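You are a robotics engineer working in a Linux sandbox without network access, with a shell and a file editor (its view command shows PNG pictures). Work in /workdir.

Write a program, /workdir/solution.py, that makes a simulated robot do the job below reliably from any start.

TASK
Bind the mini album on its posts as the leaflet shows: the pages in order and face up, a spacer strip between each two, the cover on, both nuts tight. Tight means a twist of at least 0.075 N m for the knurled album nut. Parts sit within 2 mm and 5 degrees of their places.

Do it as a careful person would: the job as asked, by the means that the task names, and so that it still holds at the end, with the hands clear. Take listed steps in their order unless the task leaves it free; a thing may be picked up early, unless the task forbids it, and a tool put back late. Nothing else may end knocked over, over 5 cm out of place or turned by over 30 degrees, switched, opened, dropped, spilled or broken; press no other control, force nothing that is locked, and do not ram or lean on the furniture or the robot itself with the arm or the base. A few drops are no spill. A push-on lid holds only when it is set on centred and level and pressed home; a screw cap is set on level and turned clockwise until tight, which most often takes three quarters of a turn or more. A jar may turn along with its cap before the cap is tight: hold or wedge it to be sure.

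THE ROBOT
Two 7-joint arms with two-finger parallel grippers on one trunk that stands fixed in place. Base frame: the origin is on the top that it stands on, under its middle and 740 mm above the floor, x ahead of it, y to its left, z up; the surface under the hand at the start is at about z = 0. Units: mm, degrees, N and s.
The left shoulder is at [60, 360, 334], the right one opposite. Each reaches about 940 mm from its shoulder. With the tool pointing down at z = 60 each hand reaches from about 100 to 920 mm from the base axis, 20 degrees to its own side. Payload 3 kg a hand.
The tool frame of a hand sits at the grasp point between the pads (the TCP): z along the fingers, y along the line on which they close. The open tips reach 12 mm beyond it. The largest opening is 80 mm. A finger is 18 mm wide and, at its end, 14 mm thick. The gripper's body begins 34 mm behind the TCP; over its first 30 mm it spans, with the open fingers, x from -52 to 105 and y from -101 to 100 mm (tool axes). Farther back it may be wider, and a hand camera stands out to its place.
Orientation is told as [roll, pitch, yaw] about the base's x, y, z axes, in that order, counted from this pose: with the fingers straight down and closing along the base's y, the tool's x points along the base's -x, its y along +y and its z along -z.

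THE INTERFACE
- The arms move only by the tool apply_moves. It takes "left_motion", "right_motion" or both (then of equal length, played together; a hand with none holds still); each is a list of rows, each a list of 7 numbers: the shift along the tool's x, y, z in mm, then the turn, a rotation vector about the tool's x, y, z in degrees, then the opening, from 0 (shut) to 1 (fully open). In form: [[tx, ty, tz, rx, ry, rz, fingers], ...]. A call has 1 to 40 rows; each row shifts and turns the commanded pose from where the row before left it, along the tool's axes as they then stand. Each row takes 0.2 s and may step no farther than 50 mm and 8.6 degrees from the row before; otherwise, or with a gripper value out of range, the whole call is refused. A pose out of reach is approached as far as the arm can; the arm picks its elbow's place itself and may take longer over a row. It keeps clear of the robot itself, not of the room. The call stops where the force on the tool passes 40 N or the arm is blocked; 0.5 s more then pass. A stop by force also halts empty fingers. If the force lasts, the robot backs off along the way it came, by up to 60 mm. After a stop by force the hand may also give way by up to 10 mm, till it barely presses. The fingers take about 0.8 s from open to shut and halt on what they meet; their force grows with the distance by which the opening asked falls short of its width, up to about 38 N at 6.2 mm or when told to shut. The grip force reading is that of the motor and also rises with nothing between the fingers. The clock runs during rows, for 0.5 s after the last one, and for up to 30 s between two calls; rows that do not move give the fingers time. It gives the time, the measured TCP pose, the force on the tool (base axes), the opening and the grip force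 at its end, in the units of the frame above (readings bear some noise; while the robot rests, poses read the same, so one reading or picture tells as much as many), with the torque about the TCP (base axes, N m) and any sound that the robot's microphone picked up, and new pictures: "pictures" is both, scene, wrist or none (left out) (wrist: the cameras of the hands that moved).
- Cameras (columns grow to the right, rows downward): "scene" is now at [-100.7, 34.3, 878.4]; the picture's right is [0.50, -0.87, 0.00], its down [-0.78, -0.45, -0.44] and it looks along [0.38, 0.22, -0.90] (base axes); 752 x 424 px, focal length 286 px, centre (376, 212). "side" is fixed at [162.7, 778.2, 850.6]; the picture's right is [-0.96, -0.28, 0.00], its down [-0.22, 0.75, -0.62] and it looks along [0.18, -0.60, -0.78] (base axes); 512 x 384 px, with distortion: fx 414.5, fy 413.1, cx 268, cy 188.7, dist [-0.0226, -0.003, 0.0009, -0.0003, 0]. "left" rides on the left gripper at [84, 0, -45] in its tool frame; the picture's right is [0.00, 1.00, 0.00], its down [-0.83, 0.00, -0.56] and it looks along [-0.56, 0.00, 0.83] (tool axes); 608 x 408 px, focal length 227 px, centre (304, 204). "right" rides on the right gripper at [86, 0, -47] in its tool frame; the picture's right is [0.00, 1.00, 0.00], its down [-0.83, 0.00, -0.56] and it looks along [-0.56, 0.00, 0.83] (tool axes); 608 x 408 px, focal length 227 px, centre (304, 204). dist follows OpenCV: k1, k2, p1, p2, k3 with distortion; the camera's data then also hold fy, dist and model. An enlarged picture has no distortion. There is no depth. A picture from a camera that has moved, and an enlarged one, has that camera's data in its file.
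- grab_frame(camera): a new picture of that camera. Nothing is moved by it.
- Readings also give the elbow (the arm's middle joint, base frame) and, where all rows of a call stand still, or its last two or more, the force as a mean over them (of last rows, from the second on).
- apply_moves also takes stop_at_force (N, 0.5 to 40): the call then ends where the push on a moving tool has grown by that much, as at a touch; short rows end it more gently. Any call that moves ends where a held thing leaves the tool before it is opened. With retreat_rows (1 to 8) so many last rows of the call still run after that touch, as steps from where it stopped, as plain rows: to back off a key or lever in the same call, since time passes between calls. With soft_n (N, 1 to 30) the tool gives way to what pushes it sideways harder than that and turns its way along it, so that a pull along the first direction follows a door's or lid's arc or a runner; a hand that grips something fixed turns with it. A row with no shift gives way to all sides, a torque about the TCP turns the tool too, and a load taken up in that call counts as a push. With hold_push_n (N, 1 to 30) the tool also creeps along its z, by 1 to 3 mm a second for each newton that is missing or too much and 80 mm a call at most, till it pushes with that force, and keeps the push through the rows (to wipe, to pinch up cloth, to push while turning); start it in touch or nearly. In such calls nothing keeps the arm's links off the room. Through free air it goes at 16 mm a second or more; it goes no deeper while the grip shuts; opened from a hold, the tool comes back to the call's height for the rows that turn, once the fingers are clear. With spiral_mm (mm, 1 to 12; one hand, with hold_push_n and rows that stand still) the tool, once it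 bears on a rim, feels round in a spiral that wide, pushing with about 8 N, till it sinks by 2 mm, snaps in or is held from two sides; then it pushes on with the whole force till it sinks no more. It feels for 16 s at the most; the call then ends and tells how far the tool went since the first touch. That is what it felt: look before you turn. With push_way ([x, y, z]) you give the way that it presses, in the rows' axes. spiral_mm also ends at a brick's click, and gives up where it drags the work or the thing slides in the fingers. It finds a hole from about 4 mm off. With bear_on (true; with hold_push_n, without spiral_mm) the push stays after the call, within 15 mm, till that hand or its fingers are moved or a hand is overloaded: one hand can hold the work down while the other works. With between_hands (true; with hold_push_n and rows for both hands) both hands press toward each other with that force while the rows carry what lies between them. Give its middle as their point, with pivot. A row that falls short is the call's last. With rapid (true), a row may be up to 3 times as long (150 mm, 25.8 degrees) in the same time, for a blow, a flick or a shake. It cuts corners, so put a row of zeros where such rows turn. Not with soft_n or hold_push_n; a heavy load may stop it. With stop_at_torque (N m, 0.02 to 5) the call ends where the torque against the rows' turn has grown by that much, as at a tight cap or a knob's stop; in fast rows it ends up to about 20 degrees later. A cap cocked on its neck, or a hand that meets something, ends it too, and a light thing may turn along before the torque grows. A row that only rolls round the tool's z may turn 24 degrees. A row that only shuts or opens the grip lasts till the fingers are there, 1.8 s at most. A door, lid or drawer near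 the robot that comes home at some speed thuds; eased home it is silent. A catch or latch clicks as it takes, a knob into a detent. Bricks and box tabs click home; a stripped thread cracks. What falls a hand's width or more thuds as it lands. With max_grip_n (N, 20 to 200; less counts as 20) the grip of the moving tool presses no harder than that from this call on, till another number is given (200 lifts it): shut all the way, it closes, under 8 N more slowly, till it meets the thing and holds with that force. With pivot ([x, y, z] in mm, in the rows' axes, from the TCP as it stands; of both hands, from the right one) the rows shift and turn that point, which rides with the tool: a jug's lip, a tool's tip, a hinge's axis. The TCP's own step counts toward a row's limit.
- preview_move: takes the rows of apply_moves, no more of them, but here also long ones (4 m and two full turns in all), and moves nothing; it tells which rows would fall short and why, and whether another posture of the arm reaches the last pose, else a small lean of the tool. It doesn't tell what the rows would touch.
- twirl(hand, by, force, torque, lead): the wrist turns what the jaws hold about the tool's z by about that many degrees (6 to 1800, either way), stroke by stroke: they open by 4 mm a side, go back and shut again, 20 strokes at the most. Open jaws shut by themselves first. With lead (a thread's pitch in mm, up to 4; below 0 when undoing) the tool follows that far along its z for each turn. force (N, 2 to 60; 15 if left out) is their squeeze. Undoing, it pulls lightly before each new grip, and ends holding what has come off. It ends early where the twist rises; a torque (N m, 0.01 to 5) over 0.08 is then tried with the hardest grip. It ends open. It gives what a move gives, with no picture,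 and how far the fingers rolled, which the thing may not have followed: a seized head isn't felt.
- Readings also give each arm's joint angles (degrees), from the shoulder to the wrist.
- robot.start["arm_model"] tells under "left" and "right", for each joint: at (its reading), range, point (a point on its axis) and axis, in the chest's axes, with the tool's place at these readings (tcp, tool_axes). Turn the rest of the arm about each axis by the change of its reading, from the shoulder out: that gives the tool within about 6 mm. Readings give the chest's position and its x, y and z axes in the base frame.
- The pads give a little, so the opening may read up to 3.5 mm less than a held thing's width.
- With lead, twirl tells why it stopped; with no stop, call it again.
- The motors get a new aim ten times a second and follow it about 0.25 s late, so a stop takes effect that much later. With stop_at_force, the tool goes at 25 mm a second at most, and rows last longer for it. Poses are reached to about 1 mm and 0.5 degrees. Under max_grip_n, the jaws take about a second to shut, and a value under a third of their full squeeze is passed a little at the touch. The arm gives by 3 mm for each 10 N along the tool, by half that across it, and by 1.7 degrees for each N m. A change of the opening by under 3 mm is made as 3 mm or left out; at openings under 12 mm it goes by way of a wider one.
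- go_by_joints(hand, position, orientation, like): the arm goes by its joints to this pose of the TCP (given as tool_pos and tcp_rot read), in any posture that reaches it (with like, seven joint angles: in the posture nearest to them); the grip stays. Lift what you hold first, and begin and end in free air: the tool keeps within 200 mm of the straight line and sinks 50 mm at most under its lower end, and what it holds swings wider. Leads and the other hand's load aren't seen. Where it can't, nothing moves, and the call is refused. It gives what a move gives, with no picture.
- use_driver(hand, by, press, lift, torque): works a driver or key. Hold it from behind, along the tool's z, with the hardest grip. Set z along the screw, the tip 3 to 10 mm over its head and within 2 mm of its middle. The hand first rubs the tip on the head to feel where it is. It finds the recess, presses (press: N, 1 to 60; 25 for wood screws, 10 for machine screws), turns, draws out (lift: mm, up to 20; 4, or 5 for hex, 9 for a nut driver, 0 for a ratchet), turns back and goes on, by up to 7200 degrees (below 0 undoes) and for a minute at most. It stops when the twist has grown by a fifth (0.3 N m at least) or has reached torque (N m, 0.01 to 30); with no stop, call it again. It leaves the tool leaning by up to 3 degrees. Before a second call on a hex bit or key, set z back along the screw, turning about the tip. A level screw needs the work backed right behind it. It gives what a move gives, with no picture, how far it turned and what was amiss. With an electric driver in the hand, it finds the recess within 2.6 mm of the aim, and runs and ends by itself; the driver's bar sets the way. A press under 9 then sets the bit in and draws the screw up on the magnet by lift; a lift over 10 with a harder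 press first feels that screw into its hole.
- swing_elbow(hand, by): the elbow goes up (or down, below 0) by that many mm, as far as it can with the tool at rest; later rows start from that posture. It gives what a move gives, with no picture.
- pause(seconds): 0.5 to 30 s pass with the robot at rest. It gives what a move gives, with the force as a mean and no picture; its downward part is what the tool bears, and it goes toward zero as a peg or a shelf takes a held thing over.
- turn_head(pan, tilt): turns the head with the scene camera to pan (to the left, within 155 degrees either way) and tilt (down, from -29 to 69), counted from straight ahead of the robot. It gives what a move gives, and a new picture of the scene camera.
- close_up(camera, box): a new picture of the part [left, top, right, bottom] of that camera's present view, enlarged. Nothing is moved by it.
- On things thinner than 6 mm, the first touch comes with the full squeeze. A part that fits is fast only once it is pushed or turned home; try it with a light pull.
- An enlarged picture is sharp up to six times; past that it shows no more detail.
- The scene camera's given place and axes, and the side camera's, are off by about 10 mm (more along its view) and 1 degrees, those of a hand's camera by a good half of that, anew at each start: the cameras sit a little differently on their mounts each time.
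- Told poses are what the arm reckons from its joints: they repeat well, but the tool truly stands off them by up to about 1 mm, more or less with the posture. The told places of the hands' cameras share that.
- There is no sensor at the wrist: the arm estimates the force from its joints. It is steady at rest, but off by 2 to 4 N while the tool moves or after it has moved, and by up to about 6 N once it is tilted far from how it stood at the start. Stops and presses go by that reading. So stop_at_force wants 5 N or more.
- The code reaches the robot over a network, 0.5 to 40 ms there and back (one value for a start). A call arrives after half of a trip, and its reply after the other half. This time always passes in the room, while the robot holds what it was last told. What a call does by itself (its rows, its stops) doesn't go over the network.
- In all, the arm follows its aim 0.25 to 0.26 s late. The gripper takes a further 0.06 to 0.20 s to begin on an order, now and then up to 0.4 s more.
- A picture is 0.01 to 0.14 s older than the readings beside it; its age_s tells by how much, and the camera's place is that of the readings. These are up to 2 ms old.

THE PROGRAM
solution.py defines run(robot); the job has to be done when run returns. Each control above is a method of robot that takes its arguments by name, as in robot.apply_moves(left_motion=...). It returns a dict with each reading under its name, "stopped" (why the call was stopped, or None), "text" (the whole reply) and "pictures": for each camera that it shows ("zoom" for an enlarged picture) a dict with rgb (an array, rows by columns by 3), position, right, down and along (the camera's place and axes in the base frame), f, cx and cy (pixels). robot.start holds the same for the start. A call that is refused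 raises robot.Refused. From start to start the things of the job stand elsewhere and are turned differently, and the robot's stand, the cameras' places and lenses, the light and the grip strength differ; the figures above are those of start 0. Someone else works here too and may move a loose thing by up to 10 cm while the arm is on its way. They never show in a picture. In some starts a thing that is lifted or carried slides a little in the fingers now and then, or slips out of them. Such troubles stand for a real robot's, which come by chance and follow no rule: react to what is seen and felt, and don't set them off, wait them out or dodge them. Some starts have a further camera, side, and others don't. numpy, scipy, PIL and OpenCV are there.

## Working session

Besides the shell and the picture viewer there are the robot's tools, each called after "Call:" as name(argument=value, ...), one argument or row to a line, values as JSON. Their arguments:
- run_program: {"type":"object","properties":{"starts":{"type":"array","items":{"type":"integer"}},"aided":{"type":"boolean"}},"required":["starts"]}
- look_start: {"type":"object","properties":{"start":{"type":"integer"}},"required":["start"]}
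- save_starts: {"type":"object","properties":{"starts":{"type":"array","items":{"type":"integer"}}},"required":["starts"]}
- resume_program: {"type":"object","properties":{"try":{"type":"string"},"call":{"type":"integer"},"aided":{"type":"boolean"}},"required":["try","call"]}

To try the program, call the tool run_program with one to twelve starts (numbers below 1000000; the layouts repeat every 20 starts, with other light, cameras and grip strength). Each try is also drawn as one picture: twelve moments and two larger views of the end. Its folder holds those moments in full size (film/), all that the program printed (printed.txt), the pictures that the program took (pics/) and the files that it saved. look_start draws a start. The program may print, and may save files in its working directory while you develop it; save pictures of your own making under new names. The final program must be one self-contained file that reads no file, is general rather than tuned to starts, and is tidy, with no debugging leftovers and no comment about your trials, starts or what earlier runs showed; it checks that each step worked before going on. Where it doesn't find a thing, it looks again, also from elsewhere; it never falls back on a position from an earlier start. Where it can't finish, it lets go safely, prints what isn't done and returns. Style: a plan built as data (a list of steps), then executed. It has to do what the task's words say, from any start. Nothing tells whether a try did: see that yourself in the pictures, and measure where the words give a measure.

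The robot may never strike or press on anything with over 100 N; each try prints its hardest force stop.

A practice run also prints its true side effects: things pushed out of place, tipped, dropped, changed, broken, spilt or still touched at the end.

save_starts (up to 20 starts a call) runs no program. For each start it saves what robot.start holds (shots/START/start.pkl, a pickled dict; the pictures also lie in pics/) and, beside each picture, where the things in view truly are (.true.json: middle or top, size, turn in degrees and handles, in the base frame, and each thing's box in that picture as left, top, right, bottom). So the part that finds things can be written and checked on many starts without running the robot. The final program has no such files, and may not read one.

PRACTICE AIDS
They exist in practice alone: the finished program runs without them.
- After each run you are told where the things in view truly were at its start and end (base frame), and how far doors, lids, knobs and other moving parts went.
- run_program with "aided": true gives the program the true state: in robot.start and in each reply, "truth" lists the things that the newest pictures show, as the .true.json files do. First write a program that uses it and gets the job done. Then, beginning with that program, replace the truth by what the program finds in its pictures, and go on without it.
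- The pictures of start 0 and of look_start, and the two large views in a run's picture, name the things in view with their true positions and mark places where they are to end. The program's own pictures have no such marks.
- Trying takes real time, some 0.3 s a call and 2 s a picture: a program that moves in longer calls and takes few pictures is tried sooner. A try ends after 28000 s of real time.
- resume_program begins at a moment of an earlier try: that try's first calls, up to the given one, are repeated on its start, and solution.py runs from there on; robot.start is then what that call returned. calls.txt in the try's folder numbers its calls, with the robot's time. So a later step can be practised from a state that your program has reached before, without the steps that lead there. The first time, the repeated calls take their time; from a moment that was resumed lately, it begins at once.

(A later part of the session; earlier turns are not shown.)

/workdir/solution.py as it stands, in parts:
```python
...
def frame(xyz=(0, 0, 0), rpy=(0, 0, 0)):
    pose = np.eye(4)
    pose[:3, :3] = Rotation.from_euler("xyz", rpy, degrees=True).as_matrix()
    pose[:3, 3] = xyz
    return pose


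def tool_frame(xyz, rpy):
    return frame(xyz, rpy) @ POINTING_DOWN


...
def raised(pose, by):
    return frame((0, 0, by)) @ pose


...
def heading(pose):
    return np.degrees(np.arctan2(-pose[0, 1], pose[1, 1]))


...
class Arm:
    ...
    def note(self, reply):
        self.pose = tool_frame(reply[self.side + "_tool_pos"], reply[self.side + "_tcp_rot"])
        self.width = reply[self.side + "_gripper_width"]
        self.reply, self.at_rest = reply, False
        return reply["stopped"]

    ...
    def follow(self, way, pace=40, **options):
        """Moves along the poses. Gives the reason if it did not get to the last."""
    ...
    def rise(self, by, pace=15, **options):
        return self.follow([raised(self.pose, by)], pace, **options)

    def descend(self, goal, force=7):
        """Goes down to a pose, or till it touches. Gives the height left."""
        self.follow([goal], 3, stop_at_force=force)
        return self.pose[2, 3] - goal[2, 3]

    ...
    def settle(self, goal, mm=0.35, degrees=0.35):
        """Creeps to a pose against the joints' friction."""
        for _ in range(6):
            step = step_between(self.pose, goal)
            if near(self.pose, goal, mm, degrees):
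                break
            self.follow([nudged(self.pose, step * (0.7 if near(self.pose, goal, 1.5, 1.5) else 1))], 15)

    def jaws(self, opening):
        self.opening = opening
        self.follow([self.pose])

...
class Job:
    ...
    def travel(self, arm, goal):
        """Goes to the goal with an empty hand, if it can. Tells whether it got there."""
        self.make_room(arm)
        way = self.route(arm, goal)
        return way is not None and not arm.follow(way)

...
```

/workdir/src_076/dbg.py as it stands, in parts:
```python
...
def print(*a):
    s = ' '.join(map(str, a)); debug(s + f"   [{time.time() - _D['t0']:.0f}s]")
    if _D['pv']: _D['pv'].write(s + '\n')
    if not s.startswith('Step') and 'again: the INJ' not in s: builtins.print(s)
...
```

View /workdir/runs/076_start52003/film.png

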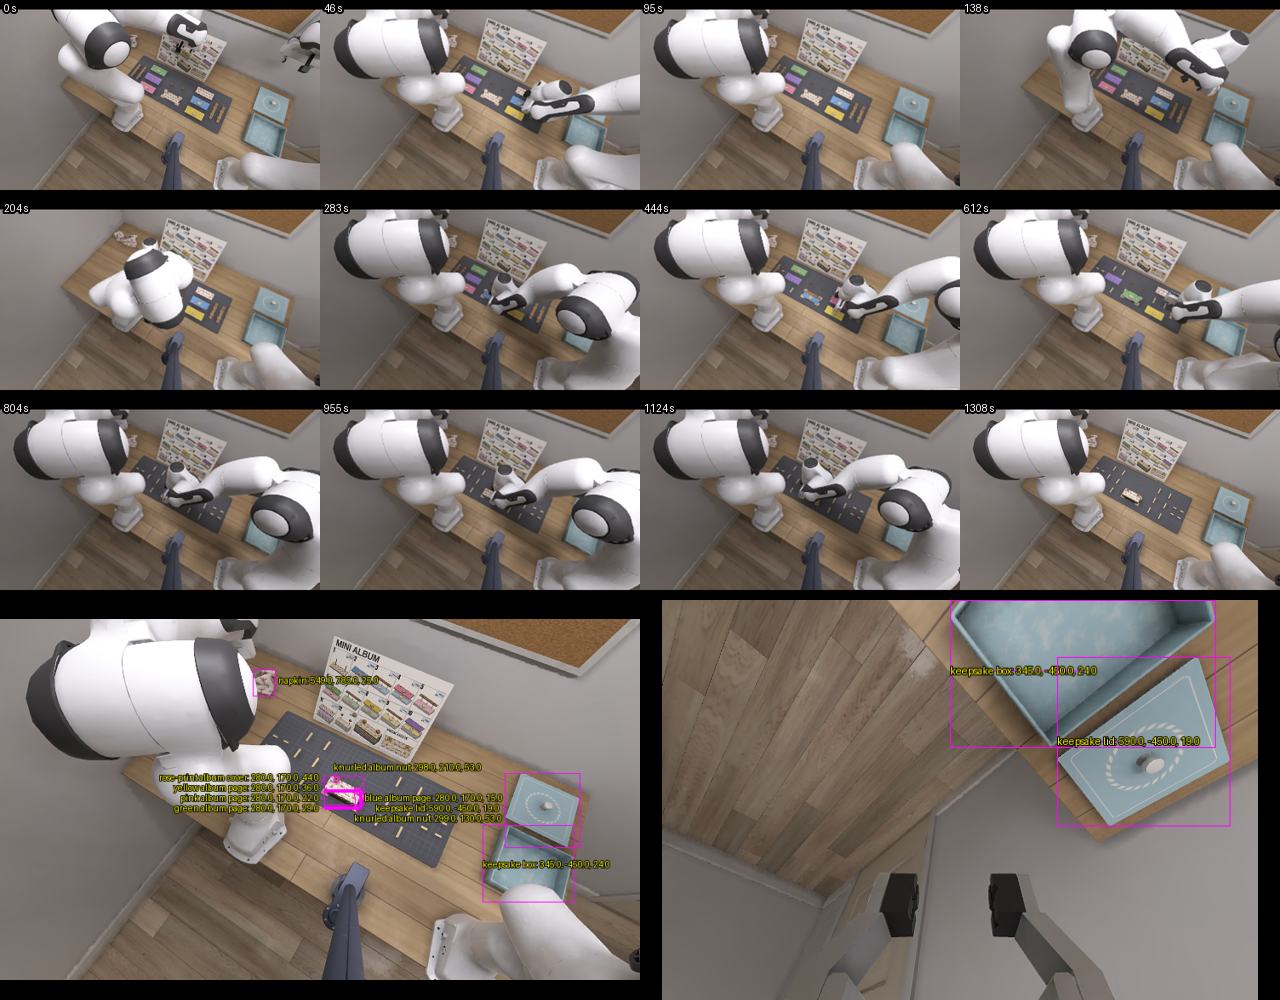

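```bash
cd /workdir && cmp solution.py dev/final_076.py && echo same; for f in dev/exp_024.py dev/exp_025.py dev/exp_028.py dev/exp_030.py; do echo "== $f $(wc -l < $f)"; tail -32 $f | cut -c1-190; done; for r in 52006 52003 52019; do echo == $r; tail -22 runs/076_start$r/calls.txt | tr '\n' ';'; echo; grep -c twirl runs/076_start$r/calls.txt; done
```

```text
same
== dev/exp_024.py 780
    """Poses along straight legs between stations, turning evenly about the vertical."""
    start, end = stations[0], stations[-1]
    lean = step_between(start, frame(rpy=(0, 0, -turn)) @ end)[3:]
    places = np.array([station[:3, 3] for station in stations])
    marks = np.r_[0, np.cumsum(np.linalg.norm(np.diff(places, axis=0), axis=1) + 1)]
    marks /= marks[-1]
    way = []
    for share in np.union1d(marks[1:], np.linspace(0, 1, int(abs(turn) // 60) + 2)[1:]):
        pose = frame(rpy=(0, 0, turn * share)) @ nudged(start, np.r_[0, 0, 0, lean * share])
        pose[:3, 3] = [np.interp(share, marks, axis) for axis in places.T]
        way.append(pose)
    return way


def at_least(pose, height):
    return raised(pose, max(0, height - pose[2, 3]))

def run(robot):
    robot.start['pictures'] = {'right': robot.grab_frame(camera='right')['pictures']['right']}
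    arm = Arm(robot, 'right'); arm.opening = arm.width
    def state(tag):
        r = arm.reply
        print(tag, r['right_tool_pos'], r['right_tcp_rot'], r['right_joint angles'], r['right_elbow'], r['right_gripper_width'], repr(r['text'].split('head pan')[-1]))
    def scan():
        for by in (-90, -60, -40, -20, -10, 10, 20, 40, 60, 90):
            way = [arm.pose @ frame(rpy=(0, 0, -by))]
            print('   yaw', by, robot.preview_move(right_motion=arm.rows(way, 2000, 180))['text'][:200])
    state('start'); scan(); home = arm.pose
    for by in (720, 360, 360):
        arm.note(robot.twirl(hand='right', by=by, force=15, torque=0.15, lead=0.8)); arm.opening = arm.width
        state('twirl'); scan()
        arm.settle(raised(home, -1), 0.5, 0.5); state('settled')
== dev/exp_025.py 781
    start, end = stations[0], stations[-1]
    lean = step_between(start, frame(rpy=(0, 0, -turn)) @ end)[3:]
    places = np.array([station[:3, 3] for station in stations])
    marks = np.r_[0, np.cumsum(np.linalg.norm(np.diff(places, axis=0), axis=1) + 1)]
    marks /= marks[-1]
    way = []
    for share in np.union1d(marks[1:], np.linspace(0, 1, int(abs(turn) // 60) + 2)[1:]):
        pose = frame(rpy=(0, 0, turn * share)) @ nudged(start, np.r_[0, 0, 0, lean * share])
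        pose[:3, 3] = [np.interp(share, marks, axis) for axis in places.T]
        way.append(pose)
    return way


def at_least(pose, height):
    return raised(pose, max(0, height - pose[2, 3]))

def run(robot):
    robot.start['pictures'] = {'right': robot.grab_frame(camera='right')['pictures']['right']}
    arm = Arm(robot, 'right'); arm.opening = arm.width
    def state(tag):
        r = arm.reply
        print(tag, r['right_tool_pos'], r['right_tcp_rot'][2], r['right_joint angles'], r['right_elbow'], r['right_gripper_width'], repr(r['text'].split('head pan')[-1][20:]))
    home = arm.pose[:3, 3] + (0.2, 0.3, 0); sign = 1
    for elbow in (0, 200, -100):
        if elbow:
            try: arm.note(robot.swing_elbow(hand='right', by=elbow)); state(f'elbow {elbow}')
            except robot.Refused as e: print('refused', e)
        for yaw in (160, 145, 130, 172, 185, 200):
            arm.jaws(30); goal = tool_frame(home, (0, 0, yaw)); arm.follow([goal]); arm.settle(goal, 0.4, 0.5)
            arm.note(robot.twirl(hand='right', by=120 * sign, force=15, torque=0.15, lead=0.8 * sign)); arm.opening = arm.width
            state(f'yaw {yaw} by {120 * sign}')
    arm.jaws(30); arm.rise(30)
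== dev/exp_028.py 1720
        try:
            step.action(job, *step.arguments)
        except (Unfinished, Mishap, robot.Refused) as trouble:
            print("Stopped:", trouble)
            print("Not done:", "; ".join(step.what for step in plan[number:]))
            try:
                job.clear_hands()
            except (Unfinished, Mishap, robot.Refused) as trouble:
                print("The hands could not be cleared:", trouble)
            return
    print("The album is bound.")

def run(robot):
    robot.start['pictures'] = {s: robot.grab_frame(camera=s)['pictures'][s] for s in ('left', 'right')}
    job = Job(robot); arm = job.right; job.left.parked = True
    def nut_yaw(y):
        t = [t for t in robot.grab_frame(camera='right')['truth'] if 'nut' in t['name'] and abs(t['centre'][1] - y) < 9]
        return [(a['centre'], a['yaw']) for a in t]
    def twist():
        arm.note(robot.pause(seconds=1)); return arm.reply['right_ft_torque'][2]
    for y in (110, 30):
        arm.opening = 31; goal = tool_frame((248, y, 63), (0, 0, 100))
        job.travel(arm, raised(goal, 25)); arm.descend(goal); arm.settle(goal, 0.5, 0.5)
        print('nut', nut_yaw(y), 'open twist', twist())
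        for sign, name in ((1, 'clockwise'), (-1, 'anticlockwise')):
            arm.jaws(0); zero = twist(); out = []
            for i in range(6):
                arm.follow([arm.pose @ frame(rpy=(0, 0, 2.0 * sign))])
                out.append((round(float(heading(arm.pose)), 1), round(twist() - zero, 3), nut_yaw(y)[0][1]))
            print(' ', name, 'zero', zero, out)
            arm.jaws(31)
        arm.rise(30)
== dev/exp_030.py 1724
            print("Not done:", "; ".join(step.what for step in plan[number:]))
            try:
                job.clear_hands()
            except (Unfinished, Mishap, robot.Refused) as trouble:
                print("The hands could not be cleared:", trouble)
            return
    print("The album is bound.")


import sys as _sys
_run = run
class _Logged:
    def __init__(self, robot):
        self._r, self._n, self._f = robot, 0, open('log.txt', 'w', buffering=1)
    def __getattr__(self, name):
        thing = getattr(self._r, name)
        if name in ('start', 'Refused'): return thing
        def call(**kw):
            self._n += 1
            r = thing(**kw)
            if name in ('preview_move', 'grab_frame', 'close_up', 'pause'): return r
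            f, chain = _sys._getframe(1), []
            while f and len(chain) < 7: chain.append(f.f_code.co_name); f = f.f_back
            side = kw.get('hand') or ('left' if 'left_motion' in kw else 'right')
            opts = {k: v for k, v in kw.items() if not k.endswith('_motion') and k != 'like'}
            self._f.write(f"{self._n} {r['time']} {name} {side} {'<'.join(chain)} {opts} pos {r[side + '_tool_pos']} rot {r[side + '_tcp_rot']} F {r[side + '_force']} J {r[side + '_joint ang
            if r['stopped'] and ('40' in r['stopped'] or 'block' in r['stopped']):
                self._f.write('    TEXT ' + repr(r['text']) + '\n')
            return r
        return call
def run(robot):
    _run(_Logged(robot))
== 52006
968 1616.4 s apply_moves;969 1634.2 s twirl;970 1635.2 s pause;971 1635.3 s close_up;972 1636.7 s apply_moves;973 1636.8 s preview_move;974 1636.9 s preview_move;975 1640.6 s apply_moves;976 1642.2 s apply_moves;977 1642.9 s apply_moves;978 1643.7 s apply_moves;979 1644.4 s apply_moves;980 1645.1 s apply_moves;981 1645.9 s apply_moves;982 1646.6 s apply_moves;983 1658.9 s twirl;984 1659.9 s pause;985 1660.0 s close_up;986 1660.9 s apply_moves;987 1661.0 s preview_move;988 1663.4 s apply_moves;989 1665.7 s go_by_joints;
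21
== 52003
935 1267.6 s twirl;936 1268.6 s pause;937 1268.7 s close_up;938 1269.4 s apply_moves;939 1270.2 s apply_moves;940 1270.9 s apply_moves;941 1282.5 s twirl;942 1283.5 s pause;943 1283.5 s close_up;944 1284.5 s apply_moves;945 1284.5 s preview_move;946 1284.6 s preview_move;947 1286.1 s apply_moves;948 1287.9 s apply_moves;949 1288.6 s apply_moves;950 1301.0 s twirl;951 1302.0 s pause;952 1302.0 s close_up;953 1303.0 s apply_moves;954 1303.1 s preview_move;955 1305.2 s apply_moves;956 1308.5 s go_by_joints;
11
== 52019
814 1105.7 s close_up;815 1106.9 s apply_moves;816 1107.6 s apply_moves;817 1108.5 s apply_moves;818 1109.3 s apply_moves;819 1110.0 s apply_moves;820 1122.7 s twirl;821 1123.7 s pause;822 1123.7 s close_up;823 1124.8 s apply_moves;824 1124.9 s preview_move;825 1124.9 s preview_move;826 1126.4 s apply_moves;827 1128.1 s apply_moves;828 1128.8 s apply_moves;829 1141.4 s twirl;830 1142.4 s pause;831 1142.4 s close_up;832 1143.6 s apply_moves;833 1143.7 s preview_move;834 1146.0 s apply_moves;835 1149.4 s go_by_joints;
11
```

```bash
cd /workdir && cp dev/final_076.py dev/exp_077.py && cat >> dev/exp_077.py <<'E'


def run(robot):
    robot.start['pictures'] = {s: robot.grab_frame(camera=s)['pictures'][s] for s in ('left', 'right')}
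    job = Job(robot); arm = job.right; job.left.parked = True; arm.parked = True
    nuts = [t['centre'] for t in robot.grab_frame(camera='scene')['truth'] if 'nut' in t['name']]
    print('nuts', nuts)
    def nut_yaw(y):
        t = [t for t in robot.grab_frame(camera='right')['truth'] if 'nut' in t['name'] and abs(t['centre'][1] - y) < 9]
        return t[0]['yaw'] if t else None
    def twist():
        arm.note(robot.pause(seconds=1)); return arm.reply['right_ft_torque'][2]
    for x, y, _ in nuts:
        arm.opening = 31
        for yaw in (100, 135, 160):
            goal = tool_frame((x, y, 63), (0, 0, yaw))
            if job.travel(arm, raised(goal, 25)): break
        arm.descend(goal); arm.settle(goal, 0.5, 0.5)
        arm.jaws(0); zero = twist(); out = []
        print('nut', x, y, 'yaw', nut_yaw(y), 'width', arm.width, 'zero', zero)
        for i in range(8):
            arm.follow([arm.pose @ frame(rpy=(0, 0, -2.0))])
            out.append((round(float(heading(arm.pose)), 1), round(twist() - zero, 3), nut_yaw(y)))
        print('  anticlockwise', out)
        arm.jaws(31); arm.rise(30)
E
cp dev/exp_077.py solution.py
```

```text
(no output)
```

Call:
resume_program(
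  try="076_start52006",
  call=989,
  aided=true,
)

```text
start 52006: the program ran to its end; ended at 1733 s after 79 calls; force stops 0; side effects: none; picture: runs/077_start52006/film.png
truly, at the start (base frame, mm): blue album page middle [290.0, 80.0, 18.0], turned -90.0 degrees; spacer strip middle [285.0, 565.0, 16.0], turned 0.0 degrees; pink album page middle [205.0, 460.0, 18.0], turned -90.0 degrees; spacer strip middle [285.0, -25.0, 16.0], turned 0.0 degrees; green album page middle [375.0, 460.0, 18.0], turned -90.0 degrees; spacer strip middle [285.0, 615.0, 16.0], turned 0.0 degrees; yellow album page middle [205.0, 80.0, 18.0], turned -90.0 degrees; spacer strip middle [285.0, -75.0, 16.0], turned 0.0 degrees; purple album page middle [290.0, 460.0, 16.0], turned -90.0 degrees; rose-print album cover middle [375.0, 80.0, 16.0], turned -90.0 degrees; knurled album nut middle [330.0, 310.0, 12.0], turned -90.0 degrees; knurled album nut middle [330.0, 230.0, 12.0], turned -90.0 degrees; mini album leaflet middle [564.0, 252.0, 133.0], turned -92.0 degrees; grey craft board middle [300.0, 270.0, 7.0], turned -90.0 degrees; keepsake lid middle [540.0, -350.0, 19.0], turned -90.0 degrees; album back with posts middle [230.0, 270.0, 30.0], turned -90.0 degrees
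truly, at the end (base frame, mm): blue album page middle [230.0, 271.0, 15.0], turned -89.0 degrees; spacer strip middle [248.0, 272.0, 30.0], turned 91.0 degrees; pink album page middle [230.0, 272.0, 22.0], turned -89.0 degrees; spacer strip middle [248.0, 272.0, 16.0], turned 91.0 degrees; green album page middle [230.0, 272.0, 29.0], turned -89.0 degrees; spacer strip middle [248.0, 272.0, 37.0], turned 91.0 degrees; yellow album page middle [230.0, 271.0, 36.0], turned -89.0 degrees; spacer strip middle [248.0, 272.0, 23.0], turned 91.0 degrees; purple album page middle [230.0, 271.0, 41.0], turned -90.0 degrees; rose-print album cover middle [230.0, 271.0, 44.0], turned -90.0 degrees; knurled album nut middle [249.0, 232.0, 53.0], turned -78.0 degrees; knurled album nut middle [248.0, 312.0, 53.0], turned -13.0 degrees; album back with posts middle [230.0, 271.0, 30.0], turned -90.0 degrees; grey craft board middle [300.0, 271.0, 7.0], turned -90.0 degrees; mini album leaflet middle [564.0, 252.0, 133.0], turned -92.0 degrees; napkin middle [499.0, 885.0, 25.0], its own corners [[529.0, 977.0, 2.0], [477.0, 919.0, 10.0], [518.0, 768.0, 0.0], [569.0, 794.0, 48.0]], 18% lying open
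nuts [[248.0, 232.0, 53.0], [248.0, 312.0, 53.0]]
nut 248.0 232.0 yaw -90.0 width 17.8 zero 0.1
  anticlockwise [(101.9, -0.05, -90.0), (103.8, 0.01, -89.0), (105.6, -0.14, -88.0), (107.7, -0.07, -86.0), (109.6, -0.2, -84.0), (111.7, -0.12, -82.0), (113.7, -0.14, -80.0), (115.9, 0.03, -78.0)]
nut 248.0 312.0 yaw -22.0 width 17.8 zero 0.19
  anticlockwise [(136.7, -0.12, -22.0), (138.6, -0.1, -22.0), (140.7, -0.14, -22.0), (142.5, -0.18, -21.0), (144.4, -0.11, -19.0), (146.8, -0.24, -17.0), (148.6, -0.2, -15.0), (150.5, -0.18, -13.0)]
```

Call:
resume_program(
  try="076_start52003",
  call=956,
  aided=true,
)

```text
start 52003: the program ran to its end; ended at 1375 s after 78 calls; force stops 0; side effects: none; picture: runs/078_start52003/film.png
truly, at the start (base frame, mm): blue album page middle [340.0, -20.0, 18.0], turned -90.0 degrees; spacer strip middle [335.0, 465.0, 16.0], turned 0.0 degrees; pink album page middle [255.0, 360.0, 18.0], turned -90.0 degrees; spacer strip middle [335.0, -125.0, 16.0], turned 0.0 degrees; green album page middle [425.0, 360.0, 18.0], turned -90.0 degrees; spacer strip middle [335.0, 515.0, 16.0], turned 0.0 degrees; yellow album page middle [255.0, -20.0, 18.0], turned -90.0 degrees; spacer strip middle [335.0, -175.0, 16.0], turned 0.0 degrees; purple album page middle [340.0, 360.0, 16.0], turned -90.0 degrees; rose-print album cover middle [425.0, -20.0, 16.0], turned -90.0 degrees; knurled album nut middle [369.0, 220.0, 12.0], turned -79.0 degrees; knurled album nut middle [380.0, 130.0, 12.0], turned -90.0 degrees; mini album leaflet middle [609.0, 228.0, 133.0], turned -90.0 degrees; grey craft board middle [350.0, 170.0, 7.0], turned -90.0 degrees; album back with posts middle [280.0, 170.0, 30.0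], turned -90.0 degrees; keepsake lid middle [590.0, -450.0, 19.0], turned -90.0 degrees
truly, at the end (base frame, mm): blue album page middle [280.0, 170.0, 15.0], turned -90.0 degrees; spacer strip middle [298.0, 171.0, 16.0], turned 90.0 degrees; pink album page middle [280.0, 170.0, 22.0], turned -90.0 degrees; spacer strip middle [298.0, 170.0, 30.0], turned 90.0 degrees; green album page middle [280.0, 170.0, 29.0], turned -90.0 degrees; spacer strip middle [298.0, 170.0, 23.0], turned 90.0 degrees; yellow album page middle [280.0, 170.0, 36.0], turned -90.0 degrees; spacer strip middle [299.0, 171.0, 37.0], turned 90.0 degrees; purple album page middle [281.0, 170.0, 41.0], turned -90.0 degrees; rose-print album cover middle [281.0, 170.0, 44.0], turned -90.0 degrees; knurled album nut middle [298.0, 210.0, 53.0], turned -115.0 degrees; knurled album nut middle [299.0, 130.0, 53.0], turned -76.0 degrees; album back with posts middle [280.0, 170.0, 30.0], turned -90.0 degrees; grey craft board middle [350.0, 170.0, 7.0], turned -90.0 degrees; mini album leaflet middle [609.0, 228.0, 133.0], turned -90.0 degrees; napkin middle [549.0, 785.0, 25.0], its own corners [[579.0, 877.0, 2.0], [527.0, 819.0, 10.0], [568.0, 668.0, 0.0], [619.0, 694.0, 48.0]], 18% lying open
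nuts [[298.0, 210.0, 53.0], [299.0, 130.0, 53.0]]
nut 298.0 210.0 yaw -131.0 width 17.7 zero 0.04
  anticlockwise [(101.7, -0.01, -129.0), (103.7, -0.04, -127.0), (105.8, -0.08, -125.0), (108.1, -0.24, -123.0), (110.1, 0.02, -121.0), (112.0, -0.04, -119.0), (114.1, -0.14, -117.0), (116.0, -0.15, -115.0)]
nut 299.0 130.0 yaw -90.0 width 17.7 zero 0.15
  anticlockwise [(102.0, -0.22, -89.0), (103.8, -0.13, -88.0), (105.8, -0.36, -86.0), (107.9, -0.11, -84.0), (109.9, -0.09, -82.0), (111.9, -0.17, -80.0), (114.0, -0.11, -78.0), (116.2, 0.0, -76.0)]
```

```bash
cd /workdir && cp dev/final_076.py solution.py && cmp solution.py dev/final_076.py
```

```text
(no output)
```

```bash
cd /workdir && cmp solution.py dev/final_076.py && cmp solution.py runs/076_start52017/solution.py && echo "solution.py is the file that ran batch 076" && python3 -c "import solution" && grep -c "debug\|truth\|pickle\|open(" solution.py; cat runs/076_start*/printed.txt | grep "Trying again\|Stopped\|is bound" | sort | uniq -c
```

```text
solution.py is the file that ran batch 076
0
      2   Trying again: the blue slipped out of the fingers
      1   Trying again: the nut has moved, or is hidden from close by
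      2   Trying again: the spacer slipped out of the fingers
     12 The album is bound.
```

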